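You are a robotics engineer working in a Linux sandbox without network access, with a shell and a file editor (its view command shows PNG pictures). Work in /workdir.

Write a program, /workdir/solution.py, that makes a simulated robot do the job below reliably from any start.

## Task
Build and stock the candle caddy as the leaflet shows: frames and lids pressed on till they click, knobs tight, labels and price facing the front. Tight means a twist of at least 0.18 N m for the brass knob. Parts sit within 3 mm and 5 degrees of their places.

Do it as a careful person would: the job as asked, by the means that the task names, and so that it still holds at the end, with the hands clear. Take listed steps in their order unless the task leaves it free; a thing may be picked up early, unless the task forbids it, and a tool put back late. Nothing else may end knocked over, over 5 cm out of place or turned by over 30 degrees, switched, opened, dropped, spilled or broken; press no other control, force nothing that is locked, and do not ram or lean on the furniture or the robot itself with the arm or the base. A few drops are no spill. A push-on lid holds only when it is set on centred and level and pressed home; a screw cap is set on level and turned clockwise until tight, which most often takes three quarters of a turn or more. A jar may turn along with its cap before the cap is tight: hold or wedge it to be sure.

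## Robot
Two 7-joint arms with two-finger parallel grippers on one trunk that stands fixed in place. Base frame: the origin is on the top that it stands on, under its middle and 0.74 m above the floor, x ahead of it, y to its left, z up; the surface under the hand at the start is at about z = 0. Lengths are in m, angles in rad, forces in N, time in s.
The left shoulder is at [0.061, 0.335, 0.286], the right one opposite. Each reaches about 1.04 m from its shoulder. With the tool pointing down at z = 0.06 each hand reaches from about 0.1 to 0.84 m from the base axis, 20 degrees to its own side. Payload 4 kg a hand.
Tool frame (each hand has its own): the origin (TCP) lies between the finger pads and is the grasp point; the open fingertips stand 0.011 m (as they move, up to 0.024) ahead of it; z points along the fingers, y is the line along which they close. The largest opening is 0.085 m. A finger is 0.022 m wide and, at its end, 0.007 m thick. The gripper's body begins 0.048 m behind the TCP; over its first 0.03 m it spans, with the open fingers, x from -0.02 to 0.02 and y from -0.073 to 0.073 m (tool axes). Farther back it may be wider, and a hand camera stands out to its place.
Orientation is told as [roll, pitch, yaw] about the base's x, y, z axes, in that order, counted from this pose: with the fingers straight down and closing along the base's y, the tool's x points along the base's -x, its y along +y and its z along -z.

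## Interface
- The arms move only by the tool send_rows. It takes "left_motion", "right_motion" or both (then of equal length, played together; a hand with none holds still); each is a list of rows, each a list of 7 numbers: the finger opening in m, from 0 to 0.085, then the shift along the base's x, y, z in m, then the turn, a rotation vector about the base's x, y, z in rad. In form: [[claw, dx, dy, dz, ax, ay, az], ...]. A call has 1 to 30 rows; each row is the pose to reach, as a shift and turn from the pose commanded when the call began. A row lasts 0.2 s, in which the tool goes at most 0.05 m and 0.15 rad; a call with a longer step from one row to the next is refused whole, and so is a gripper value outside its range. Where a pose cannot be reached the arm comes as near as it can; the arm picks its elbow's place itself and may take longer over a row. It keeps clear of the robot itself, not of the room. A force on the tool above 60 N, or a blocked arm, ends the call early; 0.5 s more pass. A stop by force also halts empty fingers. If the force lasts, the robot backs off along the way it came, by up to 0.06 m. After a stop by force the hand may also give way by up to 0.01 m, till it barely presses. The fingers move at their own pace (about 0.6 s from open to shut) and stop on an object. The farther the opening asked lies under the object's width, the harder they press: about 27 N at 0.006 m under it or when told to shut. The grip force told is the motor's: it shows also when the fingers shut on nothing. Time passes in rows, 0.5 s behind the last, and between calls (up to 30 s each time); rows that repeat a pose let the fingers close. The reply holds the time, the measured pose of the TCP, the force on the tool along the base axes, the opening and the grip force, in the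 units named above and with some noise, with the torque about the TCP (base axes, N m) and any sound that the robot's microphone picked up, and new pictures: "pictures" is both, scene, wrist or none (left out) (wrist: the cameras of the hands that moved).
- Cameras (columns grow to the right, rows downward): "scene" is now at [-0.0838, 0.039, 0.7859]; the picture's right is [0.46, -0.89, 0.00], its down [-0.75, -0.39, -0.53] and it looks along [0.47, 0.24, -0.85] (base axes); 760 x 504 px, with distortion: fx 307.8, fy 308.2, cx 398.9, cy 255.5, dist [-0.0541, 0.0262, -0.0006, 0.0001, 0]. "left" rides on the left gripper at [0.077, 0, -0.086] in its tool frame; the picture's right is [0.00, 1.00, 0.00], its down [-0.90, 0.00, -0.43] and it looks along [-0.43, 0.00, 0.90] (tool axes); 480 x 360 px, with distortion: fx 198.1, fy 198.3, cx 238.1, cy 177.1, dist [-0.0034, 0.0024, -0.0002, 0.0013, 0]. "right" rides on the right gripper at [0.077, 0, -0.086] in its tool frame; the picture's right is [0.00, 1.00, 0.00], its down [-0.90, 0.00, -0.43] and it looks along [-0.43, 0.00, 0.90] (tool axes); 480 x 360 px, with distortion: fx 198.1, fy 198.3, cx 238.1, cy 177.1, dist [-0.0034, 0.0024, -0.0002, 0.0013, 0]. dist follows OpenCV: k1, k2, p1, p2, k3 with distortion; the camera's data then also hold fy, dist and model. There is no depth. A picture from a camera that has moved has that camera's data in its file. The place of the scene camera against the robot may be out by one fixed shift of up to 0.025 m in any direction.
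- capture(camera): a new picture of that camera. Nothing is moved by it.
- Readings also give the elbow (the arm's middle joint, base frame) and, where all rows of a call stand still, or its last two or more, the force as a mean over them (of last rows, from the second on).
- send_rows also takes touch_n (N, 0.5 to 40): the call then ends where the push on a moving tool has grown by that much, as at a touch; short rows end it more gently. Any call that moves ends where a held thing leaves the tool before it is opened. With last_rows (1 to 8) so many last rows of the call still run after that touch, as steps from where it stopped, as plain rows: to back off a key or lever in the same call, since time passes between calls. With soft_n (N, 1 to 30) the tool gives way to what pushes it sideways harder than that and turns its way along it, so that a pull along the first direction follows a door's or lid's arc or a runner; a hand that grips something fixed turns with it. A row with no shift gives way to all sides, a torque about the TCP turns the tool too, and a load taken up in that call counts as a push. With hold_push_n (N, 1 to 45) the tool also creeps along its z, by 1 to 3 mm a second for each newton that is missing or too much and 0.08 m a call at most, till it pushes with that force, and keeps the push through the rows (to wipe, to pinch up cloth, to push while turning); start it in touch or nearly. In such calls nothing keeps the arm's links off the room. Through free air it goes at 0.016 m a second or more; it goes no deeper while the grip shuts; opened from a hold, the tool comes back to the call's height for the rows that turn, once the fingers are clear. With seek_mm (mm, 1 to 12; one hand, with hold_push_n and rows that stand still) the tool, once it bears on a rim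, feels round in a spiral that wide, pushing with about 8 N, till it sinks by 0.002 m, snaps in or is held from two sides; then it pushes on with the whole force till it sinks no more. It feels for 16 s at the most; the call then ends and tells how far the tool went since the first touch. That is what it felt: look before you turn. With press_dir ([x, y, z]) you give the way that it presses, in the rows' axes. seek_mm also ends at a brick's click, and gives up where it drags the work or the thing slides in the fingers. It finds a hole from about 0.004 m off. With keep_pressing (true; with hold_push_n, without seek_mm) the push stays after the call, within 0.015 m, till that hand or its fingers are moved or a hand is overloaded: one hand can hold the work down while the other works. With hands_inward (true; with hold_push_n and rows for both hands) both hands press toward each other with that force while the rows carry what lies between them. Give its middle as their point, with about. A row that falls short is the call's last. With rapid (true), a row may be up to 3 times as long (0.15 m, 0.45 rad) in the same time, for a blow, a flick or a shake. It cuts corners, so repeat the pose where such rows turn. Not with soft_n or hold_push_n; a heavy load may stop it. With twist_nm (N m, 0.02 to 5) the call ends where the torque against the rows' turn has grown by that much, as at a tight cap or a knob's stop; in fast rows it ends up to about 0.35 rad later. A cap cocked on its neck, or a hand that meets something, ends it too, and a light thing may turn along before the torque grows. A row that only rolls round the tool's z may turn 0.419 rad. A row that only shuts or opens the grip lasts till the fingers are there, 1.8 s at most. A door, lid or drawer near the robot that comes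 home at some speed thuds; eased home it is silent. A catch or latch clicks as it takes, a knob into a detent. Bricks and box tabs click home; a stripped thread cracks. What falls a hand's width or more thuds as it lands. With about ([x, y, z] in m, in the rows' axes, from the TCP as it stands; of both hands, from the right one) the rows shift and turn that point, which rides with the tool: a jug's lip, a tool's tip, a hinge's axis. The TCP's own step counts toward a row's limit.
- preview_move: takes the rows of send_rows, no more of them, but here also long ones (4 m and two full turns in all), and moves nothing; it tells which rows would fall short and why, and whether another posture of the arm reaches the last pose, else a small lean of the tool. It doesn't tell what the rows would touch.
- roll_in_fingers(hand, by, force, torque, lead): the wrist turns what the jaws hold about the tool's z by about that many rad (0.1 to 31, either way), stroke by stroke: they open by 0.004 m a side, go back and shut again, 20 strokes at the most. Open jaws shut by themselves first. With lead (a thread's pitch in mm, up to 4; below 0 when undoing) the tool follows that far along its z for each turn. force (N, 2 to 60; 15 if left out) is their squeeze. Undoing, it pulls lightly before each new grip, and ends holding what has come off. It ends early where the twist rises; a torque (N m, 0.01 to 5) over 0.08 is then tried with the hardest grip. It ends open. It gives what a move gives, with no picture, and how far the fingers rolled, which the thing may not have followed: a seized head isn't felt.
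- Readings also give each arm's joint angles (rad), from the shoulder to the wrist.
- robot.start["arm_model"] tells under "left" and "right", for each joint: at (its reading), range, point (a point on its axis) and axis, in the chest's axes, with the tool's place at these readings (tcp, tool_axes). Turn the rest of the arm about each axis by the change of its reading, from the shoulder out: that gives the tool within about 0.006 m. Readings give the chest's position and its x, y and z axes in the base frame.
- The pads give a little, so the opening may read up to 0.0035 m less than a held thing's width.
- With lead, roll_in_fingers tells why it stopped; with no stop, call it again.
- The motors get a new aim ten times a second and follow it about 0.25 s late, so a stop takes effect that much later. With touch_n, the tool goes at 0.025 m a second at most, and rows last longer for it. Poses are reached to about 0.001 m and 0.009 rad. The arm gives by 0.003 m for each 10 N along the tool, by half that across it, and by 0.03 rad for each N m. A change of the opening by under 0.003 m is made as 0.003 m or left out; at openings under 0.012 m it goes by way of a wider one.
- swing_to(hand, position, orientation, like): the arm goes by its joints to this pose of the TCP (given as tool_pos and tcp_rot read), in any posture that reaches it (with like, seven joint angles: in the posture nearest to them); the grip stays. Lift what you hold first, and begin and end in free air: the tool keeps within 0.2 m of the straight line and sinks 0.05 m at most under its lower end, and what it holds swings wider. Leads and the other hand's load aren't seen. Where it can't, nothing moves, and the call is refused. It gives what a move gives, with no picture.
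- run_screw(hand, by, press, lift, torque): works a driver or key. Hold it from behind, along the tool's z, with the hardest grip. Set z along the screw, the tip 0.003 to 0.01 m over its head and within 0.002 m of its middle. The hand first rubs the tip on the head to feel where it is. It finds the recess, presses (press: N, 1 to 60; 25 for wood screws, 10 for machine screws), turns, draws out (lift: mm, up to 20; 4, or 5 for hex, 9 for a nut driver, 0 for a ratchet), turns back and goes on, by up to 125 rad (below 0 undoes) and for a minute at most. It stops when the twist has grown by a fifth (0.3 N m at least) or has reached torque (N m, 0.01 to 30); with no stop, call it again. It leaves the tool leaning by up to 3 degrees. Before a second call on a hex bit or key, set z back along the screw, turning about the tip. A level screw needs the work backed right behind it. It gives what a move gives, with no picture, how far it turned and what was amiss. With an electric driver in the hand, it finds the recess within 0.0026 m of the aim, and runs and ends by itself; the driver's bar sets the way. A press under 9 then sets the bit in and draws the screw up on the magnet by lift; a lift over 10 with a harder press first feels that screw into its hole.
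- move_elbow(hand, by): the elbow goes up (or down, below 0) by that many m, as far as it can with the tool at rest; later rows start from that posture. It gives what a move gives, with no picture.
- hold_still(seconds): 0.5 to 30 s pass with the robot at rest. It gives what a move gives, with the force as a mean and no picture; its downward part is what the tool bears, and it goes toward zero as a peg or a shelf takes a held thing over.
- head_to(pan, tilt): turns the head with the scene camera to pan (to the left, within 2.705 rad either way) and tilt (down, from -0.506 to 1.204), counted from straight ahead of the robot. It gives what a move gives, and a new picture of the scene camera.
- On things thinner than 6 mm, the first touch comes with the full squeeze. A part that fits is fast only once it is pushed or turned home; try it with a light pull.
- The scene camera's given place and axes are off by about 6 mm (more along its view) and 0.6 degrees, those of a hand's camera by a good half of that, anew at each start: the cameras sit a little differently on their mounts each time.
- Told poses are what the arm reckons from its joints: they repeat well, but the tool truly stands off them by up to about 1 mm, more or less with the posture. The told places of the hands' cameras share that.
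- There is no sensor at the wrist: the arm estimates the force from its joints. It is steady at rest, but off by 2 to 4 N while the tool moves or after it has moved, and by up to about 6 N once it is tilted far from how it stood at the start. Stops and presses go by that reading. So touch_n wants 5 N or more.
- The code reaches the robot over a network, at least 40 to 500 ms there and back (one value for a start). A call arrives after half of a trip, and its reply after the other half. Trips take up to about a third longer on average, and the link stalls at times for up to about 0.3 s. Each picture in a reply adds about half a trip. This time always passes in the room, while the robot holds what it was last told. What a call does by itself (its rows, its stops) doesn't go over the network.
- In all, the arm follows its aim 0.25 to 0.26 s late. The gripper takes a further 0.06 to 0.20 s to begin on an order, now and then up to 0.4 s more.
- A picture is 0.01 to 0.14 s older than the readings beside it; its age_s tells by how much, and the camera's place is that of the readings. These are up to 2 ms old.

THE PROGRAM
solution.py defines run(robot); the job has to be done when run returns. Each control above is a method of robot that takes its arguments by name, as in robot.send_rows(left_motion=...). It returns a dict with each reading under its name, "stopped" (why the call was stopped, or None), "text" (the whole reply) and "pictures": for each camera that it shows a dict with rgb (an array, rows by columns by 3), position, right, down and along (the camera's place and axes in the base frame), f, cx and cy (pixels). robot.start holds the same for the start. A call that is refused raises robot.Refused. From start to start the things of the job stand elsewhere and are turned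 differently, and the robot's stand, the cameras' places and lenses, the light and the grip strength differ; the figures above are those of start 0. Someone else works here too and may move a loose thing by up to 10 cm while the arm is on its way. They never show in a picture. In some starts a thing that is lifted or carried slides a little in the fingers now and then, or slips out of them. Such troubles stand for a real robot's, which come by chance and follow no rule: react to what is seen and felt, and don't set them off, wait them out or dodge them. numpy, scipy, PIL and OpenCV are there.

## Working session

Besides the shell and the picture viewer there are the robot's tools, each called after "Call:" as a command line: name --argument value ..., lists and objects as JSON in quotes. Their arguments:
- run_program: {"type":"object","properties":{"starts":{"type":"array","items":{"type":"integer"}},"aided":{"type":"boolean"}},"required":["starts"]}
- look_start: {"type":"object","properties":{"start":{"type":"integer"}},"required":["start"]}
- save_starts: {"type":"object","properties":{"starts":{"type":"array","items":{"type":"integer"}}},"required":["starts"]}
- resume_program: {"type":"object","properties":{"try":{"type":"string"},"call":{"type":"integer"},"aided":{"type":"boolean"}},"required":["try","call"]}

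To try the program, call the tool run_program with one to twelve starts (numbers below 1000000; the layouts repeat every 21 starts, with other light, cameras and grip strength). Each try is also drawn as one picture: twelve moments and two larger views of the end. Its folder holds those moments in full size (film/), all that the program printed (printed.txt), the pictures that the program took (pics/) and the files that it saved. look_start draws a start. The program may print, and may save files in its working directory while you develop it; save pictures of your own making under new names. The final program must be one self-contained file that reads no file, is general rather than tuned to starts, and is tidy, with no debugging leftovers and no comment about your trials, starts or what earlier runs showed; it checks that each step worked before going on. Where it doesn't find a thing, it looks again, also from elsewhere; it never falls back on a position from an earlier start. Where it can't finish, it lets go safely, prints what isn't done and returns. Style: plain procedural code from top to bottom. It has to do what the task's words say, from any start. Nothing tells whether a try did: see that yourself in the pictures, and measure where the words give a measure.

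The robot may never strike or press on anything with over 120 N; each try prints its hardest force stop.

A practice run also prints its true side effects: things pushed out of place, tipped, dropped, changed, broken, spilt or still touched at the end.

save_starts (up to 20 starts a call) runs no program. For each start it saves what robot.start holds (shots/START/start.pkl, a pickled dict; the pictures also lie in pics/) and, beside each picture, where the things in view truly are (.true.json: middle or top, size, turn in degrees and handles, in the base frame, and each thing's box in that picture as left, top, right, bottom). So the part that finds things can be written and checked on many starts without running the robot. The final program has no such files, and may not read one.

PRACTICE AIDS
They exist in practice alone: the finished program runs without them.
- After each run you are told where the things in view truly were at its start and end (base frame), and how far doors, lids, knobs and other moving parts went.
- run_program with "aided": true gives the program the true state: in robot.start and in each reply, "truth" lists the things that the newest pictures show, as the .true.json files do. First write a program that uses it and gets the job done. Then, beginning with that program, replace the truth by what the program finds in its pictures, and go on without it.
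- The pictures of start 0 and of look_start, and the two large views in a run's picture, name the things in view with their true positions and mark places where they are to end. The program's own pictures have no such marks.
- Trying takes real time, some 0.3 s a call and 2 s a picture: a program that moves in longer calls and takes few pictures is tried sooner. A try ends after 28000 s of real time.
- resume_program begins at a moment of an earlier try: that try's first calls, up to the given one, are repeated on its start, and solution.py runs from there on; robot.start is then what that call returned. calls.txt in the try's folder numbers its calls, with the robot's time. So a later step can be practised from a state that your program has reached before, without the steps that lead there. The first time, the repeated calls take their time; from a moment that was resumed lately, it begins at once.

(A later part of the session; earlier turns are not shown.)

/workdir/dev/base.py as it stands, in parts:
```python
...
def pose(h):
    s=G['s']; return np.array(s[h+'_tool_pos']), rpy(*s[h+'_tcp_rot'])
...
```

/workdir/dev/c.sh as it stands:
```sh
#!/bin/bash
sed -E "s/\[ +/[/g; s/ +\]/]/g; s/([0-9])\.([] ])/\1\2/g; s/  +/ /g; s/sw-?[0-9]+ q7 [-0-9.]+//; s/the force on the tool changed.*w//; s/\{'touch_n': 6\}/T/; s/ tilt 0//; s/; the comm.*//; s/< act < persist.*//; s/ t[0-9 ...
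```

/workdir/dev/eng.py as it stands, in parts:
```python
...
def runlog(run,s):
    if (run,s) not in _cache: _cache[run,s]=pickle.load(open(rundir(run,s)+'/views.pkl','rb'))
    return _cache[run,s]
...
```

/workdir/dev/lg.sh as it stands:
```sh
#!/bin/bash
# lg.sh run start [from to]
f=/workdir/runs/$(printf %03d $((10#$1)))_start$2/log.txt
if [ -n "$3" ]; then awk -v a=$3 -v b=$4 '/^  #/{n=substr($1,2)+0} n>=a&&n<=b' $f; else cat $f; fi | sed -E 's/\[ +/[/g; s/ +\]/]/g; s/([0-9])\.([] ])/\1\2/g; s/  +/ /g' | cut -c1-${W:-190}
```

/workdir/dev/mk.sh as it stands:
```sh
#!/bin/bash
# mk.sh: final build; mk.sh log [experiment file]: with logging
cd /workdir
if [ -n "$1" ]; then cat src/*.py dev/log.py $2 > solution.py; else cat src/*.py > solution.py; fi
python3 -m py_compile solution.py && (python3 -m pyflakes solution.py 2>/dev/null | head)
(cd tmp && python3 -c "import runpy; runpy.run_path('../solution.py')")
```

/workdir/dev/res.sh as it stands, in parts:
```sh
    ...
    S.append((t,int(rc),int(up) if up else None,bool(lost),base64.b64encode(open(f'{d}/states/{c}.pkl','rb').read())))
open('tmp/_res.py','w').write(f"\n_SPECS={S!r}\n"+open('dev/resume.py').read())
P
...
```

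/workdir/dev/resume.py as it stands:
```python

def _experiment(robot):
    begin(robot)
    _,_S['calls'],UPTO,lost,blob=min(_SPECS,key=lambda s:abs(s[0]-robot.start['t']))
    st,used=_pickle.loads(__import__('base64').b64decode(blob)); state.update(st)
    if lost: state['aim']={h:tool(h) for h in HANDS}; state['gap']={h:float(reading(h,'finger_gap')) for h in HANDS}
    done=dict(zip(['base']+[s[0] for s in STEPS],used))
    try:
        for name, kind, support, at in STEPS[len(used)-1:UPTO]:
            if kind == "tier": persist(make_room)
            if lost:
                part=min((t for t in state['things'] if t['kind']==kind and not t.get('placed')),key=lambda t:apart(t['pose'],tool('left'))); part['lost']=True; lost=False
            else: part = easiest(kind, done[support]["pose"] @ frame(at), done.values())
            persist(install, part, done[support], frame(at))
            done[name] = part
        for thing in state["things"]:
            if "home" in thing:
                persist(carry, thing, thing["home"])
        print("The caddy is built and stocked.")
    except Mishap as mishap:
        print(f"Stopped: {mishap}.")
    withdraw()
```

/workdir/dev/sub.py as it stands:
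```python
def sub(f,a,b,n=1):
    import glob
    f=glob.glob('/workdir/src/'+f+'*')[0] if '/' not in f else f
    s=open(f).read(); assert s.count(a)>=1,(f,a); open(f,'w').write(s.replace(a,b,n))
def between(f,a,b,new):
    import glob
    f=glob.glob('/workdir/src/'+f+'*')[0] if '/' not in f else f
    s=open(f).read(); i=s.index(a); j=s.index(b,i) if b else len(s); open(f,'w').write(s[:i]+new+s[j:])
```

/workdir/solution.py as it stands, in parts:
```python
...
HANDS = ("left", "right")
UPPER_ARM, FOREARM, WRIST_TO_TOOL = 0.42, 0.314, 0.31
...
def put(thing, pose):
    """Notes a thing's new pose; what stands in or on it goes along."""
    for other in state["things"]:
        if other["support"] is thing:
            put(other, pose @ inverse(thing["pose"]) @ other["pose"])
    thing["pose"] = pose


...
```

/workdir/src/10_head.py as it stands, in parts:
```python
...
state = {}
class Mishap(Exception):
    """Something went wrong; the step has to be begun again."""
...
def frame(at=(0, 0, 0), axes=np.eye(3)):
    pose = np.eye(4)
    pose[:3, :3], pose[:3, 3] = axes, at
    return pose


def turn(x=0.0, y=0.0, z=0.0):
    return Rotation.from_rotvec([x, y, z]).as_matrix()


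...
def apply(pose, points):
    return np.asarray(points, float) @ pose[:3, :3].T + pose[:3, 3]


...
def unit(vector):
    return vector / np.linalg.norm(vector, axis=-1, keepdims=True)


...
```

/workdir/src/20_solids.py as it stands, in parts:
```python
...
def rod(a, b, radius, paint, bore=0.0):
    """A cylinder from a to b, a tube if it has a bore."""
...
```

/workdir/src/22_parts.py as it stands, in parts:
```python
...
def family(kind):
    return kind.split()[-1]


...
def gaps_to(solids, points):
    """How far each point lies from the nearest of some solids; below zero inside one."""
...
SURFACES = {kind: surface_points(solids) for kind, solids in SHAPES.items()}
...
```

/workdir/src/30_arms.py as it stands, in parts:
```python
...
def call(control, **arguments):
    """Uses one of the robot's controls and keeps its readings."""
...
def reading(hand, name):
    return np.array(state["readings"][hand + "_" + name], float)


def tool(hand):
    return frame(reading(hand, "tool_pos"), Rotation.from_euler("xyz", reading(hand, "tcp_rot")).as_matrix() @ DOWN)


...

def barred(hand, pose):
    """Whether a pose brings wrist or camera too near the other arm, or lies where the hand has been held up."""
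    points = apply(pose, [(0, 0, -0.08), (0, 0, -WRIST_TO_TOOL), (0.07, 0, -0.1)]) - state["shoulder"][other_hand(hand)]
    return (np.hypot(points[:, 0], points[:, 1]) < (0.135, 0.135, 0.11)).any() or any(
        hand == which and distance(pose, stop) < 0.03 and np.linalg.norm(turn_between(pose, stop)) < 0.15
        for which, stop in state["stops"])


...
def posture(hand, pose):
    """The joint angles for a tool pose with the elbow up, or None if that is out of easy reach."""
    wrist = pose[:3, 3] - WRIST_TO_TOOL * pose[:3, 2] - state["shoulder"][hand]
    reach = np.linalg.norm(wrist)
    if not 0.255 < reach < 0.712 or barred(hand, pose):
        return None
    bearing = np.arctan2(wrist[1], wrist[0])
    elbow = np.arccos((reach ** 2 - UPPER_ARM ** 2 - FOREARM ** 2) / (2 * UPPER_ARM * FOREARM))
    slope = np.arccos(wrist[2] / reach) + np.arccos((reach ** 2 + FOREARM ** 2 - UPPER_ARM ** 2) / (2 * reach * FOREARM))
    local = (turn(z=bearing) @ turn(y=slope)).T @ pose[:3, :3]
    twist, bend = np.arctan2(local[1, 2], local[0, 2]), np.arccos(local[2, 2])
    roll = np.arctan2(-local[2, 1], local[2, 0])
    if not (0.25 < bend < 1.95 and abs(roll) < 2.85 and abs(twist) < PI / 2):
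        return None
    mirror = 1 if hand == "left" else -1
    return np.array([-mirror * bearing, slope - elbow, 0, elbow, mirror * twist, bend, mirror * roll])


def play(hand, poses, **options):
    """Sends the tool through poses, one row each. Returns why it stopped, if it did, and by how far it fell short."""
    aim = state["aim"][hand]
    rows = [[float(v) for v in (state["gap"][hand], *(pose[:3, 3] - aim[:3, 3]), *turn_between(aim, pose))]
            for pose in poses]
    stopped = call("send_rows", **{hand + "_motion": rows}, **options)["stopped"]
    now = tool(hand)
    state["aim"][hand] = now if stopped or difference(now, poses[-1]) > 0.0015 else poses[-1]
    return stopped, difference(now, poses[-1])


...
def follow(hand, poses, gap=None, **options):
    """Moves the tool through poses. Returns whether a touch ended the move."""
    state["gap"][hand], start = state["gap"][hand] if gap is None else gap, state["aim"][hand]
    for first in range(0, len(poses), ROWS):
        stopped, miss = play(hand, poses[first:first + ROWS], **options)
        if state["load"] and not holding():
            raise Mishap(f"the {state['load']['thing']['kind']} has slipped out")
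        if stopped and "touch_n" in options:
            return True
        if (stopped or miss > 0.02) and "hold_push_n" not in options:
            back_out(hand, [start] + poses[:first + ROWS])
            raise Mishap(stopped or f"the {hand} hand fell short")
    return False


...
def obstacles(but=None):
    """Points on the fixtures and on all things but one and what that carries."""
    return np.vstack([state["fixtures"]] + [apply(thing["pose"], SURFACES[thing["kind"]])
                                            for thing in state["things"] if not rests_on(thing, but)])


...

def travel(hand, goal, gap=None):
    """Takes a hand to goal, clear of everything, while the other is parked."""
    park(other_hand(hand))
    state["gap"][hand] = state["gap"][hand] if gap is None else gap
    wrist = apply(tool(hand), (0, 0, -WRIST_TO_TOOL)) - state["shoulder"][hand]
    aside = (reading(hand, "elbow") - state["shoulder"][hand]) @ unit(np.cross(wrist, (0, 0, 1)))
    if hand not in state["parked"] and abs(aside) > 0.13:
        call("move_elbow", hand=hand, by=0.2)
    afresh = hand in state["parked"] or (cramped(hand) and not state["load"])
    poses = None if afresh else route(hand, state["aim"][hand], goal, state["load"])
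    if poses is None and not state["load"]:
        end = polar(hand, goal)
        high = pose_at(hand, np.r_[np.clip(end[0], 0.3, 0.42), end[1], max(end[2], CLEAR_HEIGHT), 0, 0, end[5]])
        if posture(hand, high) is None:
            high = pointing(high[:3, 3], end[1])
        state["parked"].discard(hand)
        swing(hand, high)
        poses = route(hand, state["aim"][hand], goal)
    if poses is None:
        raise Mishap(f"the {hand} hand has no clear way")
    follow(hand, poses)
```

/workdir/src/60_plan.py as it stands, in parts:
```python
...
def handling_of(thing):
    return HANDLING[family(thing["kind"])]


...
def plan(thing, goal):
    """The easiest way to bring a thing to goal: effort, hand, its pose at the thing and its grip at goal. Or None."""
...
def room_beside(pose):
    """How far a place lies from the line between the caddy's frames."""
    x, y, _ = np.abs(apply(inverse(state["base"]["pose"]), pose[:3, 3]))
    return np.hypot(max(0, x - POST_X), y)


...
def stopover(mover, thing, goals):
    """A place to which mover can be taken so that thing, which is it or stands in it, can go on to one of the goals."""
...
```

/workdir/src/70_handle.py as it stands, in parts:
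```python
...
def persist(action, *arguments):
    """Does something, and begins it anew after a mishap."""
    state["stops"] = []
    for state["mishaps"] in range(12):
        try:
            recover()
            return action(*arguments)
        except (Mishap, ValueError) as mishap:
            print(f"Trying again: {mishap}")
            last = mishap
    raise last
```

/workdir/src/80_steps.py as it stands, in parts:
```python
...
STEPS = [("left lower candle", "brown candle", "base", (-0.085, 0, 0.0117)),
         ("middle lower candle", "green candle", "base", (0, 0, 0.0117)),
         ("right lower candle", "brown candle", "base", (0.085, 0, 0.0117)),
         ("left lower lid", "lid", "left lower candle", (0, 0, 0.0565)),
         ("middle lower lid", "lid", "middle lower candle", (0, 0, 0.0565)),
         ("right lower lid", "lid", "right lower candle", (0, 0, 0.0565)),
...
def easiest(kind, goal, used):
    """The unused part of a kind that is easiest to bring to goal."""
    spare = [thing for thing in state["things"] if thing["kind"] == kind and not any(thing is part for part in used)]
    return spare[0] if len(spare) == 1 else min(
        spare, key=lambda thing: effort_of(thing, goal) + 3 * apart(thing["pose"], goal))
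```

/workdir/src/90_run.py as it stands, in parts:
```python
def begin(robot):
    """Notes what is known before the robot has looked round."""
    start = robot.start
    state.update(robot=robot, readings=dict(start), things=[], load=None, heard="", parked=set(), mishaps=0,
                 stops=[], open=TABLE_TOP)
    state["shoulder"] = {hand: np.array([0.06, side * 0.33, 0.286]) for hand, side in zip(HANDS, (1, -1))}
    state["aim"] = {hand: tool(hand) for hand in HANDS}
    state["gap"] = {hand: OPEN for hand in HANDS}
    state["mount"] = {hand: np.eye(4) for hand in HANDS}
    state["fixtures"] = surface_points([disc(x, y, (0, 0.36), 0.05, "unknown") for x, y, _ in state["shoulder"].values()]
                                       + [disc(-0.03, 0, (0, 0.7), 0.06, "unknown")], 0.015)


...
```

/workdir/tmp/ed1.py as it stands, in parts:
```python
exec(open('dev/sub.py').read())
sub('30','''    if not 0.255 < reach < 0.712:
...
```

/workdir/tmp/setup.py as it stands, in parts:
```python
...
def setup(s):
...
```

```bash
cd /workdir && dev/lg.sh 29 16 | dev/c.sh | grep -v "plan " | head -70
```

```text
== install brown candle call 87 real 115 cpu 1
 - search
 #88 l 6 p[503.1 482.7 308.1] F[-2 -0 2] gap0.0  J-0.2,0.2
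 fit@90 brown candle NONE q0.00 n0 x17 moved [0 0 0] [0 0 0] at [456 436 0] ERR -76.0 0.0 8.0 yaw -50.0 tilt 90
 - examine brown candle 5 [557.3 417.6 23.4] [-144 90 0]
 #91 l 8 p[556.3 459.9 138.8] F[-1 0 2] gap0.0  J-0.3,0.2
 #94 l 17 p[500.7 449.1 138.4] F[-2 -1 -0] gap0.0  J-0.0,0.5
 #97 l 21 p[529.4 420.8 138.3] F[-0 0 2] gap0.0  J-0.2,0.1
 #98 l 12 p[545.2 404.1 138.5] F[0 -0 1] gap0.0  J-0.1,-0.2
 examined@100 (1, 0) q0.49 n140 | (0, 0) q0.09 n16 -> [507.6 456.4 23.4] [39.6 90 0] 29s
 TRUE middle err [-0.3 0.5 -0.6] tilt 90 yaw 50.0
 - stand_up
 - fetch
 #101 l 8 p[543.7 426 91.1] F[1 0 3] gap63.7  J0.1,0.0
 #102 l 5 T p[543.6 426.1 30.9] F[1 1 2] gap63.2  J0.1,0.0
 #103 l 1 p[543.6 426 32.9] F[1 2 2] gap63.7  J0.1,0.0
 #104 l 1 p[543.7 425.9 32.7] F[1 1 2] gap46.4  J0.1,0.0
 #105 l 3 p[543.9 426.1 92.9] F[1 -0 0] gap46.4  J0.1,0.0
 - set_down
 #106 l 20 p[485.4 -124 86.6] F[-1 1 2] gap46.4  J0.0,-0.9
 #109 l 3 T p[484.2 -124.5 58.5] F[-1 2 1] gap46.4  J0.0,-0.9
 #110 l 14 T p[484.3 -124.6 46.5] F[-2 2 4] gap46.4  J0.0,-0.9 STOP 
 - let_go
 #111 l 1 p[484.2 -124.6 46.3] F[-2 2 4] gap62.9  J0.0,-0.9
 #112 l 4 p[484.7 -123.7 107] F[-3 1 2] gap62.9  J0.0,-0.9
 - search
 #113 l move_elbow {'by': 0.2} p[484.2 -124.1 106.5] F[-2 1 3] gap62.9  J0.3,-0.3
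 TEXT ['left hand out of reach, approached as far as the arm can: row 1']
 #114 l 11 p[490.2 -107 314.5] F[-1 -0 2] gap62.9  J0.6,-0.1
 fit@116 brown candle NONE q0.00 n0 x17 moved [0 0 0] [0 0 0] at [480 -132 0] ERR 0.0 1.0 0.0 yaw -29.3
 - examine brown candle 4 [480 -132 0] [0 0 0]
 #117 l 14 p[466.9 -163.5 146.7] F[-1 0 1] gap62.9  J1.0,0.1
 #120 l 21 p[408.4 -55.8 242.2] F[-2 -2 2] gap62.9  J1.1,0.5
 #121 l 4 p[478.7 -131.7 151.9] F[-1 -0 2] gap62.9  J1.0,0.4
 #124 l 18 p[466.7 -100.2 146.7] F[-3 -1 1] gap62.9  J1.2,0.8
 examined@126 (0, 0) q0.92 n205 | (1, 0) q0.18 n49 -> [479.7 -132.9 0] [-0 0 0] 24s
 TRUE middle err [-0.3 0.1 0.3] yaw -87.0
 - find_front
 #127 l 21 p[407.9 -56.4 206.6] F[0 0 3] gap62.9  J0.9,0.3
 #128 l 16 p[479.9 -149.7 144.9] F[0 -0 1] gap62.9  J0.9,0.1
 fit@130 brown candle q0.74 n56 x17 moved [0 0.2 0] [-0 -0 -0] at [479.7 -132.7 0] ERR -0.3 0.3 0.0 yaw 87.0
 front@130 False turned -86.0 off camera 86 ERR -0.3 0.3 0.0 yaw 1.0
 #131 l 14 p[462.6 -132.7 145.5] F[-2 -2 -0] gap62.9  J0.8,-0.2
 fit@133 brown candle q0.84 n63 x17 moved [0.5 0.2 -0] [-0 -0 0] at [479.9 -133.2 0] ERR -0.1 -0.2 0.0 yaw 1.0
 front@133 True turned -0.5 off camera -4 ERR -0.1 -0.2 0.0 yaw 0.5
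 - fetch
 #134 l 3 p[480 -133.2 111.3] F[-2 1 1] gap62.9  J0.7,-0.3
 fit@136 lid q1.00 n36 x1 moved [-4.6 -0.3 -0] [-0 0 0] at [539.4 -172.3 -0] ERR 0.4 0.7 -0.0 yaw 0.0
 fit@136 lid q1.00 n24 x1 moved [-2.2 1.8 0] [0 -0 0] at [561.8 -62.2 0] ERR -0.2 0.8 0.0 yaw 0.0
 fit@136 lid q1.00 n69 x1 moved [-5.1 2.4 -0] [-0 -0 0] at [398.9 -77.6 -0] ERR -0.1 0.4 -0.0 yaw 0.0
 fit@136 brown candle q0.55 n101 x17 moved [-0.4 -0.1 0] [-0 0 -0] at [479.7 -132.8 0] ERR -0.3 0.2 0.0 yaw 0.5
 #137 l 4 T p[479.6 -133 51.6] F[0 -0 1] gap62.9  J0.7,-0.3
 #138 l 1 p[479.7 -133 51.8] F[-0 -0 1] gap62.9  J0.7,-0.3
 #139 l 1 p[479.6 -133.1 51.5] F[-1 -0 1] gap46.7  J0.7,-0.3
 fit@141 brown candle q0.66 n129 x5 moved [-0.2 0.6 0] [-0 0 -0] at [480.3 -132.6 0] ERR 1.3 0.4 0.0 yaw 0.5
 #142 l 4 p[479.3 -132.3 111.3] F[-0 -1 0] gap46.7  J0.7,-0.3
 - set_down
 #143 l 21 p[439.1 93.8 141.6] F[-0 -1 0] gap46.7  J0.8,0.3
 #144 l 6 p[415.3 141.3 102.6] F[-1 0 -1] gap46.7  J0.8,0.4
 fit@146 brown candle HELD q0.86 n107 x5 moved [0.1 0.5 0.9] [-18 6 0] at [414.2 140.6 51.1] ERR 0.2 -1.4 0.1 yaw 4.1
 front@146 True turned -2.7 off camera 3 ERR 0.2 -1.4 0.1 yaw 1.4
 fit@146 base q0.96 n438 x1 moved [0.3 0.5 -0] [0 0 1] at [425.7 225.5 -0] ERR -0.4 0.6 -0.0 yaw 0.2
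 #147 l 3 T p[414.9 141.4 76.5] F[-1 -1 -1] gap46.7  J0.8,0.4
 #148 l 14 T p[415.6 141.7 64.7] F[-1 -1 2] gap46.7  J0.8,0.4 STOP 
 - let_go
 #149 l 1 p[414.8 141.2 64.7] F[-0 -0 1] gap63.2  J0.8,0.4
 #150 l 4 p[414.7 141.5 125.1] F[-2 0 1] gap63.2  J0.8,0.5
 - inspect
 fit@152 brown candle q0.95 n80 x1 moved [0.6 0.3 0] [-0 0 -0] at [413.9 142 11.7] ERR -1.1 0.0 -0.3 yaw 2.2
 front@152 True turned -2.5 off camera 5 ERR -1.1 0.0 -0.3 yaw -0.4
```

Call:
resume_program --try "027_start17" --call 473 --aided true

```text
start 17: the program ran to its end; ended at 1552 s after 192 calls; force stops 0; side effects: none; picture: runs/030_start17/film.png
truly, at the start (base frame, m): caddy base middle [0.41, 0.238, 0.018], turned 94.0 degrees; upper tier middle [0.569, 0.303, 0.014], turned -91.0 degrees; wooden handle bar middle [0.254, 0.232, 0.008], turned 83.0 degrees; small brown candle middle [0.438, 0.45, 0.031], turned 138.0 degrees; small green candle middle [0.459, 0.548, 0.031], turned 22.0 degrees; small brown candle middle [0.367, 0.699, 0.031], turned 146.0 degrees; small green candle middle [0.313, 0.466, 0.031], turned 26.0 degrees; small brown candle middle [0.37, 0.615, 0.031], turned 135.0 degrees; chalk price sign middle [0.459, 0.722, 0.023], turned 66.0 degrees; end frame middle [0.319, -0.126, 0.131], turned 95.0 degrees; brass knob middle [0.526, 0.492, 0.012], turned 99.0 degrees; end frame middle [0.311, -0.036, 0.131], turned 95.0 degrees; brass knob middle [0.577, 0.516, 0.012], turned -3.0 degrees; small candle lid middle [0.582, 0.015, 0.009], turned 95.0 degrees; small candle lid middle [0.53, -0.081, 0.009], turned 90.0 degrees; small candle lid middle [0.532, -0.165, 0.009], turned 123.0 degrees
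truly, at the end (base frame, m): caddy base middle [0.412, 0.238, 0.018], turned 94.0 degrees; upper tier middle [0.404, 0.236, 0.142], turned -86.0 degrees; wooden handle bar middle [0.406, 0.236, 0.242], turned 94.0 degrees; small brown candle middle [0.411, 0.153, 0.043], turned 94.0 degrees; small green candle middle [0.401, 0.286, 0.162], turned -86.0 degrees; small brown candle middle [0.408, 0.186, 0.162], turned -83.0 degrees; small green candle middle [0.405, 0.236, 0.043], turned 94.0 degrees; small brown candle middle [0.398, 0.322, 0.043], turned 94.0 degrees; chalk price sign middle [0.459, 0.722, 0.023], turned 66.0 degrees; end frame middle [0.396, 0.382, 0.137], turned 93.0 degrees; brass knob middle [0.415, 0.092, 0.262], turned 9.0 degrees; end frame middle [0.415, 0.092, 0.137], turned 93.0 degrees; brass knob middle [0.396, 0.382, 0.262], turned -102.0 degrees; small candle lid middle [0.405, 0.236, 0.077], turned 98.0 degrees; small candle lid middle [0.401, 0.286, 0.196], turned 138.0 degrees; small candle lid middle [0.408, 0.186, 0.196], turned 153.0 degrees
solution.py:1768: UserWarning: Gimbal lock detected. Setting third angle to zero since it is not possible to uniquely determine all angles.
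  inner=_G[name]; _G[name]=lambda *a,**k: f(inner,*a,**k)
The caddy is built and stocked.
```

```bash
cd /workdir && dev/lg.sh 30 17 | dev/c.sh | grep -v "plan \|^ #[0-9]* l [0-9]* p" | head -90
```

```text
== install knob call 473 real 841 cpu 1
 - search
 fit@476 knob NONE q0.00 n0 x17 moved [0 0 0] [0 0 0] at [575.4 516.3 0] ERR 2.4 47.3 6.0 yaw 0.0 tilt 134
 - examine knob 4 [572 468 24] [180 0 180]
 examined@486 (2, 0) q0.36 n44 | (0, 0) q0.29 n36 | (1, 0) q0.93 n116 -> [580.1 470.3 22.4] [180 45.9 6.4] 24s
 TRUE middle err [-1.5 0.4 0] tilt 134 yaw -13.0
 - look_ahead
 - stand_up
 - fetch
 #489 l 5 T p[568.7 469.3 29.7] F[-2 1 -2] gap41.5  J-0.3,-0.1
 - set_down
 #496 l 3 T p[252.7 52.1 36.4] F[-3 -0 -2] gap25.2  J0.9,-0.5
 #497 l 14 T p[252.5 52.3 26.8] F[-2 2 -1] gap25.2  J0.9,-0.5 STOP 
 - let_go
 - search
 fit@502 knob q0.75 n18 x17 moved [0 0.5 -1.1] [-5 -0 -0] at [250.2 48.3 12.5] ERR -6.8 -10.7 15.5 yaw 0.0 tilt 90
 - examine knob 5 [250.2 48.3 12.5] [-66.2 90 0]
 examined@512 (1, 0) q0.86 n103 | (2, 0) q0.44 n54 | (0, 0) q0.58 n71 -> [251.2 49.7 12.5] [-65.8 90 0] 30s
 TRUE middle err [-0.9 1.6 -0.5] tilt 90 yaw 156.0
 - stand_up
 - fetch
 #516 l 5 T p[261.5 71.1 29.5] F[-1 1 1] gap41.2  J0.0,-0.4
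 - set_down
 TEXT ['the left upper arm leant on something, up to 37 N', 'hardest press of base, trunk or arm so far: 35 N']
 #524 l 3 T p[469.2 -88.6 57.7] F[-1 -1 -0] gap25.2  J0.1,-1.1 STOP the arm was blocked (upper arm on something o
 TEXT ['the left upper arm leant on something, up to 70 N', 'hardest press of base, trunk or arm so far: 69 N', 'stops so far: 1']
 TEXT ['the left upper arm leant on something, up to 20 N', 'hardest press of base, trunk or arm so far: 69 N', 'stops so far: 1']
 #528 l 3 T p[468.8 -89.6 57.3] F[-0 -1 -1] gap25.2  J0.1,-1.1 STOP the arm was blocked (upper arm on something o
 TEXT ['the left upper arm leant on something, up to 70 N', 'hardest press of base, trunk or arm so far: 69 N', 'stops so far: 2']
 TEXT ['the left upper arm leant on something, up to 15 N', 'hardest press of base, trunk or arm so far: 69 N', 'stops so far: 2']
 #532 l 3 T p[468.3 -88.6 54.5] F[-2 1 -3] gap25.2  J0.1,-1.1 STOP the arm was blocked (upper arm on something o
 TEXT ['the left upper arm leant on something, up to 70 N', 'hardest press of base, trunk or arm so far: 69 N', 'stops so far: 3']
 TEXT ['the left upper arm leant on something, up to 16 N', 'hardest press of base, trunk or arm so far: 69 N', 'stops so far: 3']
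 #536 l 3 T p[471.6 -88.5 49.9] F[-3 0 -3] gap25.2  J0.1,-1.1 STOP the arm was blocked (upper arm on something o
 TEXT ['the left upper arm leant on something, up to 70 N', 'hardest press of base, trunk or arm so far: 69 N', 'stops so far: 4']
 TEXT ['the left upper arm leant on something, up to 15 N', 'hardest press of base, trunk or arm so far: 69 N', 'stops so far: 4']
 #540 l 3 T p[469.5 -88.3 51.3] F[-1 2 -1] gap25.2  J0.1,-1.1 STOP the arm was blocked (upper arm on something o
 TEXT ['the left upper arm leant on something, up to 67 N', 'hardest press of base, trunk or arm so far: 69 N', 'stops so far: 5']
 TEXT ['the left upper arm leant on something, up to 12 N', 'hardest press of base, trunk or arm so far: 69 N', 'stops so far: 5']
 #544 l 3 T p[467.3 -91.6 50.7] F[-1 1 -0] gap25.2  J0.1,-1.0 STOP the arm was blocked (upper arm on something o
 TEXT ['the left upper arm leant on something, up to 70 N', 'hardest press of base, trunk or arm so far: 69 N', 'stops so far: 6']
 TEXT ['hardest press of base, trunk or arm so far: 69 N', 'stops so far: 6']
 #548 l 3 T p[459.6 -88.7 33.7] F[-1 -1 -1] gap25.2  J0.1,-1.0
 TEXT ['hardest press of base, trunk or arm so far: 69 N', 'stops so far: 6']
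 #549 l 14 T p[465.8 -88.1 25.1] F[-1 -1 2] gap25.2  J0.1,-1.0
 TEXT ['the left upper arm leant on something, up to 52 N', 'hardest press of base, trunk or arm so far: 69 N', 'stops so far: 6']
 TEXT ['the left upper arm leant on something, up to 52 N', 'hardest press of base, trunk or arm so far: 69 N', 'stops so far: 6']
 #553 l 2 T p[464.5 -91.1 34.8] F[-0 1 -1] gap25.2  J0.1,-1.0
 TEXT ['the left upper arm leant on something, up to 5 N', 'hardest press of base, trunk or arm so far: 69 N', 'stops so far: 6']
 TEXT ['the left upper arm leant on something, up to 6 N', 'hardest press of base, trunk or arm so far: 69 N', 'stops so far: 6']
 #555 l 14 T p[471.8 -90.7 25.3] F[-1 -1 -0] gap25.2  J0.1,-1.0
 TEXT ['the left upper arm leant on something, up to 61 N', 'hardest press of base, trunk or arm so far: 69 N', 'stops so far: 6']
 TEXT ['the left upper arm leant on something, up to 61 N', 'hardest press of base, trunk or arm so far: 69 N', 'stops so far: 6']
 #559 l 2 T p[460.4 -87.9 34.7] F[-1 0 -4] gap25.2  J0.1,-1.0
 TEXT ['hardest press of base, trunk or arm so far: 69 N', 'stops so far: 6']
 TEXT ['hardest press of base, trunk or arm so far: 69 N', 'stops so far: 6']
 #561 l 14 T p[467.3 -87.4 25.1] F[-3 -0 -1] gap25.2  J0.1,-1.0
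 TEXT ['the left upper arm leant on something, up to 51 N', 'hardest press of base, trunk or arm so far: 69 N', 'stops so far: 6']
 TEXT ['the left upper arm leant on something, up to 51 N', 'hardest press of base, trunk or arm so far: 69 N', 'stops so far: 6']
 #565 l 2 T p[462.5 -92.8 35.4] F[-2 1 -2] gap25.2  J0.1,-1.0
 TEXT ['hardest press of base, trunk or arm so far: 69 N', 'stops so far: 6']
 #566 l 14 T p[468 -92.1 25] F[-3 1 0] gap25.2  J0.2,-1.0
 TEXT ['the left upper arm leant on something, up to 45 N', 'hardest press of base, trunk or arm so far: 69 N', 'stops so far: 6']
 TEXT ['the left upper arm leant on something, up to 45 N', 'hardest press of base, trunk or arm so far: 69 N', 'stops so far: 6']
 #570 l 2 T p[464.6 -89.9 34] F[-3 1 -4] gap25.2  J0.1,-1.0
 TEXT ['hardest press of base, trunk or arm so far: 69 N', 'stops so far: 6']
 #571 l 14 T p[470.2 -89.3 25] F[-4 0 1] gap25.2  J0.1,-0.9
 TEXT ['the left upper arm leant on something, up to 47 N', 'hardest press of base, trunk or arm so far: 69 N', 'stops so far: 6']
 TEXT ['the left upper arm leant on something, up to 47 N', 'hardest press of base, trunk or arm so far: 69 N', 'stops so far: 6']
 #575 l 2 T p[459.7 -90.6 34.2] F[-2 -1 1] gap25.2  J0.1,-1.0
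 TEXT ['hardest press of base, trunk or arm so far: 69 N', 'stops so far: 6']
 #576 l 14 T p[461.2 -91.1 25] F[-2 0 0] gap25.2  J0.1,-1.0 STOP 
 TEXT ['the left upper arm leant on something, up to 20 N', 'hardest press of base, trunk or arm so far: 69 N', 'stops so far: 6']
 - let_go
 TEXT ['the left upper arm leant on something, up to 6 N', 'hardest press of base, trunk or arm so far: 69 N', 'stops so far: 6']
 TEXT ['hardest press of base, trunk or arm so far: 69 N', 'stops so far: 6']
 - search
 #579 l move_elbow {'by': 0.2} p[460.2 -90.5 94.7] F[0 0 -1] gap41.2  J0.4,-0.2
 TEXT ['left hand out of reach, approached as far as the arm can: row 1', 'hardest press of base, trunk or arm so far: 69 N', 'stops so far: 6']
 TEXT ['hardest press of base, trunk or arm so far: 69 N', 'stops so far: 6']
 fit@582 knob q0.78 n18 x17 moved [2.1 -1.4 -0] [0 0 0] at [445.6 -101 -0] ERR -1.4 -0.0 -0.0 yaw 0.0
 - examine knob 5 [445.6 -101 -0] [0 0 -122.2]
 TEXT ['hardest press of base, trunk or arm so far: 69 N', 'stops so far: 6']
 TEXT ['hardest press of base, trunk or arm so far: 69 N', 'stops so far: 6']
 TEXT ['hardest press of base, trunk or arm so far: 69 N', 'stops so far: 6']
 examined@591 (0, 0) q0.96 n121 | (2, 0) q0.46 n57 | (1, 0) q0.44 n60 -> [446.7 -99.9 -0] [0 0 -0] 27s
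 TRUE middle err [-0.3 1.1 -0] yaw -129.0
 - fetch
 #592 l move_elbow {'by': 0.2} p[446 -103.2 132.3] F[-2 -1 -1] gap41.2  J1.0,0.4
 TEXT ['left hand out of reach, approached as far as the arm can: row 1', 'hardest press of base, trunk or arm so far: 69 N', 'stops so far: 6']
```

```bash
cd /workdir && W=200 dev/lg.sh 30 17 520 524; cat > tmp/t3.py <<'E'
exec(open('dev/eng.py').read())
state.update(shoulder={h: np.array([0.06, s * 0.33, 0.286]) for h, s in zip(HANDS, (1, -1))},stops=[])
def arm_gap(hand,pose,points):
    q=posture(hand,pose)
    if q is None: return np.nan
    S=state['shoulder'][hand]; W=pose[:3,3]-0.31*pose[:3,2]; d=unit((W-S)*(1,1,0))
    E=S+0.42*(np.sin(q[1])*d+np.cos(q[1])*np.array([0,0,1]))
    g=[]
    for a,b in((S,E),(E,W)):
        t=np.clip((points-a)@(b-a)/((b-a)@(b-a)),0,1); g.append(np.linalg.norm(points-a-t[:,None]*(b-a),axis=1).min())
    return min(g)
for run,s in [(30,17)]+[(27,s) for s in (7,8,9,10,12,14,15,17,18)]:
    V,H=runlog(run,s); out=[]
    for v in V:
        T=[(k,P) for i,(k,P) in enumerate(v['things']) if i!=v['load'] or v['load'] is None]
        if not T: continue
        pts=np.vstack([apply(P,SURFACES[k]) for k,P in T])
        out.append((round(float(arm_gap(v['hand'],v['tool'],pts)),3),v['call']))
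    print(run,s,sorted(o for o in out if o[0]==o[0])[:7])
E
python3 tmp/t3.py
```

```text
 #520 t1160 l 21 p[462.6 -90.1 96.7] F[-2 -1 -1] gap25.2 sw-139 q7 1.81 J0.1,-1.1
 #521 t1160 l 1 p[464.5 -91.4 64.2] F[-2 -3 2] gap25.2 sw-139 q7 1.84 J0.1,-1.1
 TEXT ['the left upper arm leant on something, up to 37 N', 'hardest press of base, trunk or arm so far: 35 N']
 #524 t1163 l 3 {'touch_n': 6} p[469.2 -88.6 57.7] F[-1 -1 -0] gap25.2 sw-137 q7 1.85 J0.1,-1.1 STOP the arm was blocked (upper arm on something o
 TEXT ['the left upper arm leant on something, up to 70 N', 'hardest press of base, trunk or arm so far: 69 N', 'stops so far: 1']
30 17 [(0.114, 558), (0.115, 569), (0.116, 574), (0.117, 552), (0.118, 564), (0.122, 547), (0.123, 531)]
27 7 [(0.132, 404), (0.165, 490), (0.175, 38), (0.178, 298), (0.184, 400), (0.185, 150), (0.186, 486)]
27 8 [(0.163, 26), (0.173, 342), (0.173, 395), (0.175, 182), (0.18, 475), (0.18, 479), (0.19, 367)]
27 9 [(0.127, 645), (0.131, 487), (0.131, 615), (0.136, 808), (0.147, 51), (0.153, 349), (0.156, 173)]
27 10 [(0.151, 217), (0.161, 38), (0.167, 453), (0.179, 346), (0.188, 449), (0.196, 60), (0.199, 213)]
27 12 [(0.151, 196), (0.164, 332), (0.165, 413), (0.171, 148), (0.18, 509), (0.18, 513), (0.18, 521)]
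27 14 [(0.144, 475), (0.151, 386), (0.155, 199), (0.157, 470), (0.182, 479), (0.184, 34), (0.194, 438)]
27 15 [(0.115, 291), (0.141, 202), (0.162, 287), (0.163, 407), (0.181, 390), (0.188, 339), (0.191, 198)]
27 17 [(0.138, 199), (0.175, 147), (0.176, 439), (0.177, 353), (0.185, 380), (0.186, 419), (0.187, 195)]
27 18 [(0.119, 446), (0.138, 429), (0.147, 215), (0.155, 554), (0.165, 304), (0.174, 442), (0.182, 515)]
```

```bash
cd /workdir && cat > tmp/ed2.py <<'E'
exec(open('dev/sub.py').read())
sub('30','''    wrist = pose[:3, 3] - WRIST_TO_TOOL * pose[:3, 2] - state["shoulder"][hand]
    reach''','''    wrist = wrist_of(hand, pose)
    reach''')
sub('30','''    mirror = 1 if hand == "left" else -1
    return np.array([-mirror''','''    if wrist[2] < 0.1:
        bent = turn(z=bearing) @ turn(y=slope - elbow) @ (0, 0, UPPER_ARM)
        links = [rod((0, 0, 0), bent, 0.095, "unknown"), rod(bent, wrist, 0.085, "unknown")]
        if gaps_to(links, state["tall"] - state["shoulder"][hand]).min(initial=1) < 0:
            return None
    mirror = 1 if hand == "left" else -1
    return np.array([-mirror''')
sub('30','''def barred(hand, pose):''','''def wrist_of(hand, pose):
    """Where the wrist is at a tool pose, counted from the shoulder."""
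    return pose[:3, 3] - WRIST_TO_TOOL * pose[:3, 2] - state["shoulder"][hand]


def barred(hand, pose):''')
sub('30','''    wrist = apply(tool(hand), (0, 0, -WRIST_TO_TOOL)) - state["shoulder"][hand]
    aside = (reading(hand, "elbow") - state["shoulder"][hand]) @ unit(np.cross(wrist, (0, 0, 1)))
    if hand not in state["parked"] and abs(aside) > 0.13:
        call("move_elbow", hand=hand, by=0.2)
''','')
sub('30','''        raise Mishap(f"the {hand} hand has no clear way")
    follow(hand, poses)
''','''        raise Mishap(f"the {hand} hand has no clear way")
    while poses:
        stretched = any(np.linalg.norm(wrist_of(hand, pose)) > 0.62 for pose in poses[:ROWS])
        count = 7 if stretched else ROWS
        follow(hand, poses[:count])
        mind_elbow(hand)
        poses = poses[count:]
''')
sub('30','''def travel(hand''','''def mind_elbow(hand):
    """Raises an elbow that has drifted aside; the farther the arm is stretched, the sooner."""
    wrist = wrist_of(hand, tool(hand))
    aside = (reading(hand, "elbow") - state["shoulder"][hand]) @ unit(np.cross(wrist, (0, 0, 1)))
    if abs(aside) > np.interp(np.linalg.norm(wrist), (0.55, 0.7), (0.14, 0.07)):
        call("move_elbow", hand=hand, by=0.2)


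def travel(hand''')
sub('30','''    stopped = call("send_rows", **{hand + "_motion": rows}, **options)["stopped"]
    now = tool(hand)
    state["aim"][hand] = now if stopped or''','''    stopped = call("send_rows", **{hand + "_motion": rows}, **options)["stopped"]
    now = tool(hand)
    state["aim"][hand] = now if stopped or''')
sub('30','''        if stopped and "touch_n" in options:''','''        if stopped and "touch_n" in options and "blocked" not in stopped:''')
sub('70','''    state["stops"] = []
''','''    points = obstacles()
    state.update(stops=[], tall=points[(points[:, 2] > 0.2) & (points[:, 0] > 0.15)])
''')
sub('90','stops=[], open','open')
sub('dev/resume.py',"    done=dict(","    state.setdefault('stops',[]); state.setdefault('tall',np.zeros((0,3)))\n    done=dict(")
E
python3 tmp/ed2.py; grep -h "STOP" runs/02[5-9]*/log.txt runs/030*/log.txt | sed -E 's/.*STOP//; s/[0-9.]+/N/g; s/HEARD.*//' | sort | uniq -c; sed -n 50,70p src/70_handle.py >/dev/null; cat tmp/plan_test.py; cat tmp/setup.py
```

```text
      1  it has come off its thread and is still held
     12  it has come off its thread and is still held 
      6  the arm was blocked (upper arm on something o
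    400  the force on the tool changed by as much as w
     21  the force on the tool changed by as much as w 
      6  the force on the tool passed its limit at N 
      6  the held thing left the tool; the commanded p
      1  the held thing left the tool; the commanded p 
     35  the twist at the wrist rose to the torque ask
exec(open('tmp/setup.py').read())
for s in map(int,sys.argv[1:]):
    T=setup(s)
    done={'base':[t for t in T if t['kind']=='base'][0]}; out=[]; t0=time.time()
    for name,kind,sup,at in STEPS:
        goal=done[sup]['pose']@frame(at)
        try: part=easiest(kind,goal,done.values())
        except ValueError: out.append('missing'); continue
        w=plan(part,goal); o=family(kind)[:2]+':'
        if w is None:
            m=part['support'] if kind=='sign' else part
            try: put(m,stopover(m,part,goal)); w=plan(part,goal); o+=f'RELAY{m["pose"][:2,3].round(2)}'
            except Mishap as e: out.append(o+'FAIL'); put(part,goal); part['support']=done[sup]; done[name]=part; continue
        h=w['hand']; how=handling_of(part)
        o+=f"{h[0]}{w['effort']:.1f}"+(f"/{np.arccos(min(1,-w['grip'][2,2])):.1f}" if w['grip'][2,2]>-0.99 else '')
        state['parked']={HANDS[h=='left']}
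        G=part['pose']@w['grip']; state['readings'][h+'_joint angles']=posture(h,G)
        state['load']=dict(thing=part,hand=h,held=inverse(w['grip']),width=how.width); part['support']=None
        rt=route(h,above(G,how.lift),above(goal@w['spin']@w['grip'],how.hover),state['load'])
        o+=' NOROUTE' if rt is None else f"^{max(p[2,3] for p in rt):.2f}"
        state['load']=None; put(part,goal@w['spin']); part['support']=done[sup]; done[name]=part; out.append(o)
    print(s,f'{time.time()-t0:.0f}s',' '.join(out),flush=True)
exec(open('dev/eng.py').read())
import time,sys,pickle
class R: pass
def setup(s):
    r=R(); r.start=pickle.load(open(f'shots/{s}/start.pkl','rb')); begin(r)
    T=truth_things(s)
    for t in T: t['support']=None
    for t in T:
        if t['kind']=='frame': t['support']=[x for x in T if x['kind']=='rack'][0]
        if t['kind']=='sign': t['support']=[x for x in T if x['kind']=='stand'][0]
    rng=np.random.default_rng(s); state['things']=T
    for k,n,lo,hi in(('lid',5,(0.36,-0.2),(0.56,0.0)),('brown candle',3,(0.25,0.5),(0.45,0.68)),('green candle',2,(0.25,0.5),(0.45,0.68))):
        while sum(t['kind']==k for t in T)<n:
            P=upright(*rng.uniform(lo,hi),0,0)
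            if gaps_to([BOUNDS[k]],apply(inverse(P),obstacles())).min()>0.02: T.append(dict(kind=k,pose=P,support=None))
    fence_off(); state['base']=[t for t in T if t['kind']=='base'][0]
    state['parked']={'right'}
    return T
```

```bash
cd /workdir && nproc && cat > tmp/plan_test.py <<'E'
exec(open('tmp/setup.py').read())
def fresh():
    points = obstacles(); state.update(stops=[], tall=points[(points[:, 2] > 0.2) & (points[:, 0] > 0.15)])
for s in map(int,sys.argv[1:]):
    T=setup(s)
    done={'base':[t for t in T if t['kind']=='base'][0]}; out=[]; t0=time.time()
    for name,kind,sup,at in STEPS:
        goal=done[sup]['pose']@frame(at); fresh()
        if kind=='tier':
            bar=[t for t in T if t['kind']=='bar'][0]
            if room_beside(bar['pose'])<0.108:
                try: put(bar,stopover(bar,bar,[state['base']['pose']@frame((0,0,0.2345))])); out.append('ROOM')
                except Mishap: out.append('ROOMFAIL')
        try: part=easiest(kind,goal,done.values())
        except ValueError: out.append('missing'); continue
        w=plan(part,goal); o=family(kind)[:2]+':'
        if w is None:
            m=part['support'] if kind=='sign' else part
            try: put(m,stopover(m,part,goal[None])); w=plan(part,goal); o+=f'RELAY{m["pose"][:2,3].round(2)}'
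            except Mishap as e: out.append(o+'FAIL'); put(part,goal); part['support']=done[sup]; done[name]=part; continue
        h=w['hand']; how=handling_of(part)
        o+=f"{h[0]}{w['effort']:.1f}"+(f"/{np.arccos(min(1,-w['grip'][2,2])):.1f}" if w['grip'][2,2]>-0.99 else '')
        state['parked']={HANDS[h=='left']}
        state['readings'][h+'_joint angles']=posture(h,goal@w['grip'])
        put(part,goal); part['support']=done[sup]; done[name]=part; out.append(o)
    print(s,f'{time.time()-t0:.0f}s',' '.join(out),flush=True)
E
seq 0 19 | OMP_NUM_THREADS=1 xargs -P 4 -n 5 python3 tmp/plan_test.py 2>&1 | sort -n | sed -E 's/(ca|li|kn):l0\.[0-9] //g'
```

```text
2
0 27s fr:l0.4 fr:l0.2 ti:l0.1 li:l0.5/0.2 ba:l1.0/0.4 si:l1.5/0.2
1 76s fr:l0.2 fr:l0.2 ti:l0.1 ca:l0.8/0.2 ba:l0.8/0.2 si:RELAY[ 0.42 -0.04]r2.7/0.2
2 71s fr:l0.3 fr:l0.2 ti:l0.1 li:l0.5/0.2 ba:r2.2/0.2 si:l1.6/0.2
3 28s fr:l0.2 fr:l0.3 ti:l0.1 ba:l1.1/0.4 si:l1.2/0.3
4 24s fr:l0.2 fr:l0.1 ti:l0.1 li:l0.5/0.2 ba:l1.0/0.4 si:l1.3/0.3
5 27s fr:l0.2 fr:l0.1 ti:l0.0 ba:l2.9/0.4 si:l1.3/0.3
6 70s ca:l0.8/0.2 ca:l1.3/0.6 ca:l0.9/0.4 li:l0.5/0.2 li:l0.8/0.2 fr:l0.1 fr:l0.7/0.2 ROOM ti:l0.2 ca:l1.2/0.4 ba:l0.1 si:l1.6/0.3
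7 27s fr:l0.1 fr:l0.3 ti:l0.1 li:l0.5/0.2 ba:l0.6/0.2 si:l1.2/0.3
8 28s fr:l0.3 fr:l0.2 ti:l0.1 ba:l1.4/0.6 si:l1.5/0.2
9 70s fr:l0.4 fr:l0.3 ti:l0.1 ca:l0.9/0.2 ba:l1.1/0.2 si:RELAY[ 0.45 -0.04]r2.5/0.3
10 39s ca:l0.8/0.2 ca:l0.4/0.2 li:l0.5/0.2 fr:l0.1 fr:l0.3 ti:l0.1 li:l0.5/0.2 ba:l3.2/0.6 si:l1.3/0.3
11 77s fr:l0.3 fr:l0.4 ti:l0.1 ca:l0.7/0.2 ba:l1.0/0.2 si:RELAY[ 0.48 -0.07]r2.4/0.3
12 24s fr:l0.4 fr:l0.3 ti:l0.0 ba:l0.9/0.4 si:l2.0/0.2
13 83s ca:l0.7/0.2 ca:l0.5/0.2 li:l0.7/0.2 fr:l0.3 fr:l0.2 ti:l0.2 ba:l1.2/0.4 si:RELAY[ 0.32 -0.07]r2.6/0.3
14 13s ca:l0.5/0.2 fr:l0.2 fr:l0.3 ti:l0.1 ba:r2.2/0.4 si:l1.6/0.2
15 27s fr:l0.3 fr:l0.2 ti:l0.1 ca:l0.9/0.2 ba:l0.9/0.4 si:l1.3/0.3
16 32s fr:l0.3 fr:l0.3 ti:l0.1 li:l0.5/0.2 ba:l1.5/0.4 si:l1.3/0.3
17 32s fr:l0.4 fr:l0.2 ti:l0.0 ba:l0.9/0.2 si:l1.2/0.3
18 85s fr:l0.3 fr:l0.3 ti:l0.2 ca:l1.0/0.2 li:l0.5/0.2 ba:l0.9/0.4 si:RELAY[ 0.29 -0.  ]r2.6/0.3
19 41s ca:l0.9/0.2 ca:l0.5/0.2 li:l0.5/0.2 fr:l0.2 fr:l0.2 ti:l0.1 ba:l1.0/0.2 si:l1.3/0.3
```

```bash
cd /workdir && dev/mk.sh log && rm -rf bak/src_2230 && cp -r src bak/src_2230
```

```text
(no output)
```

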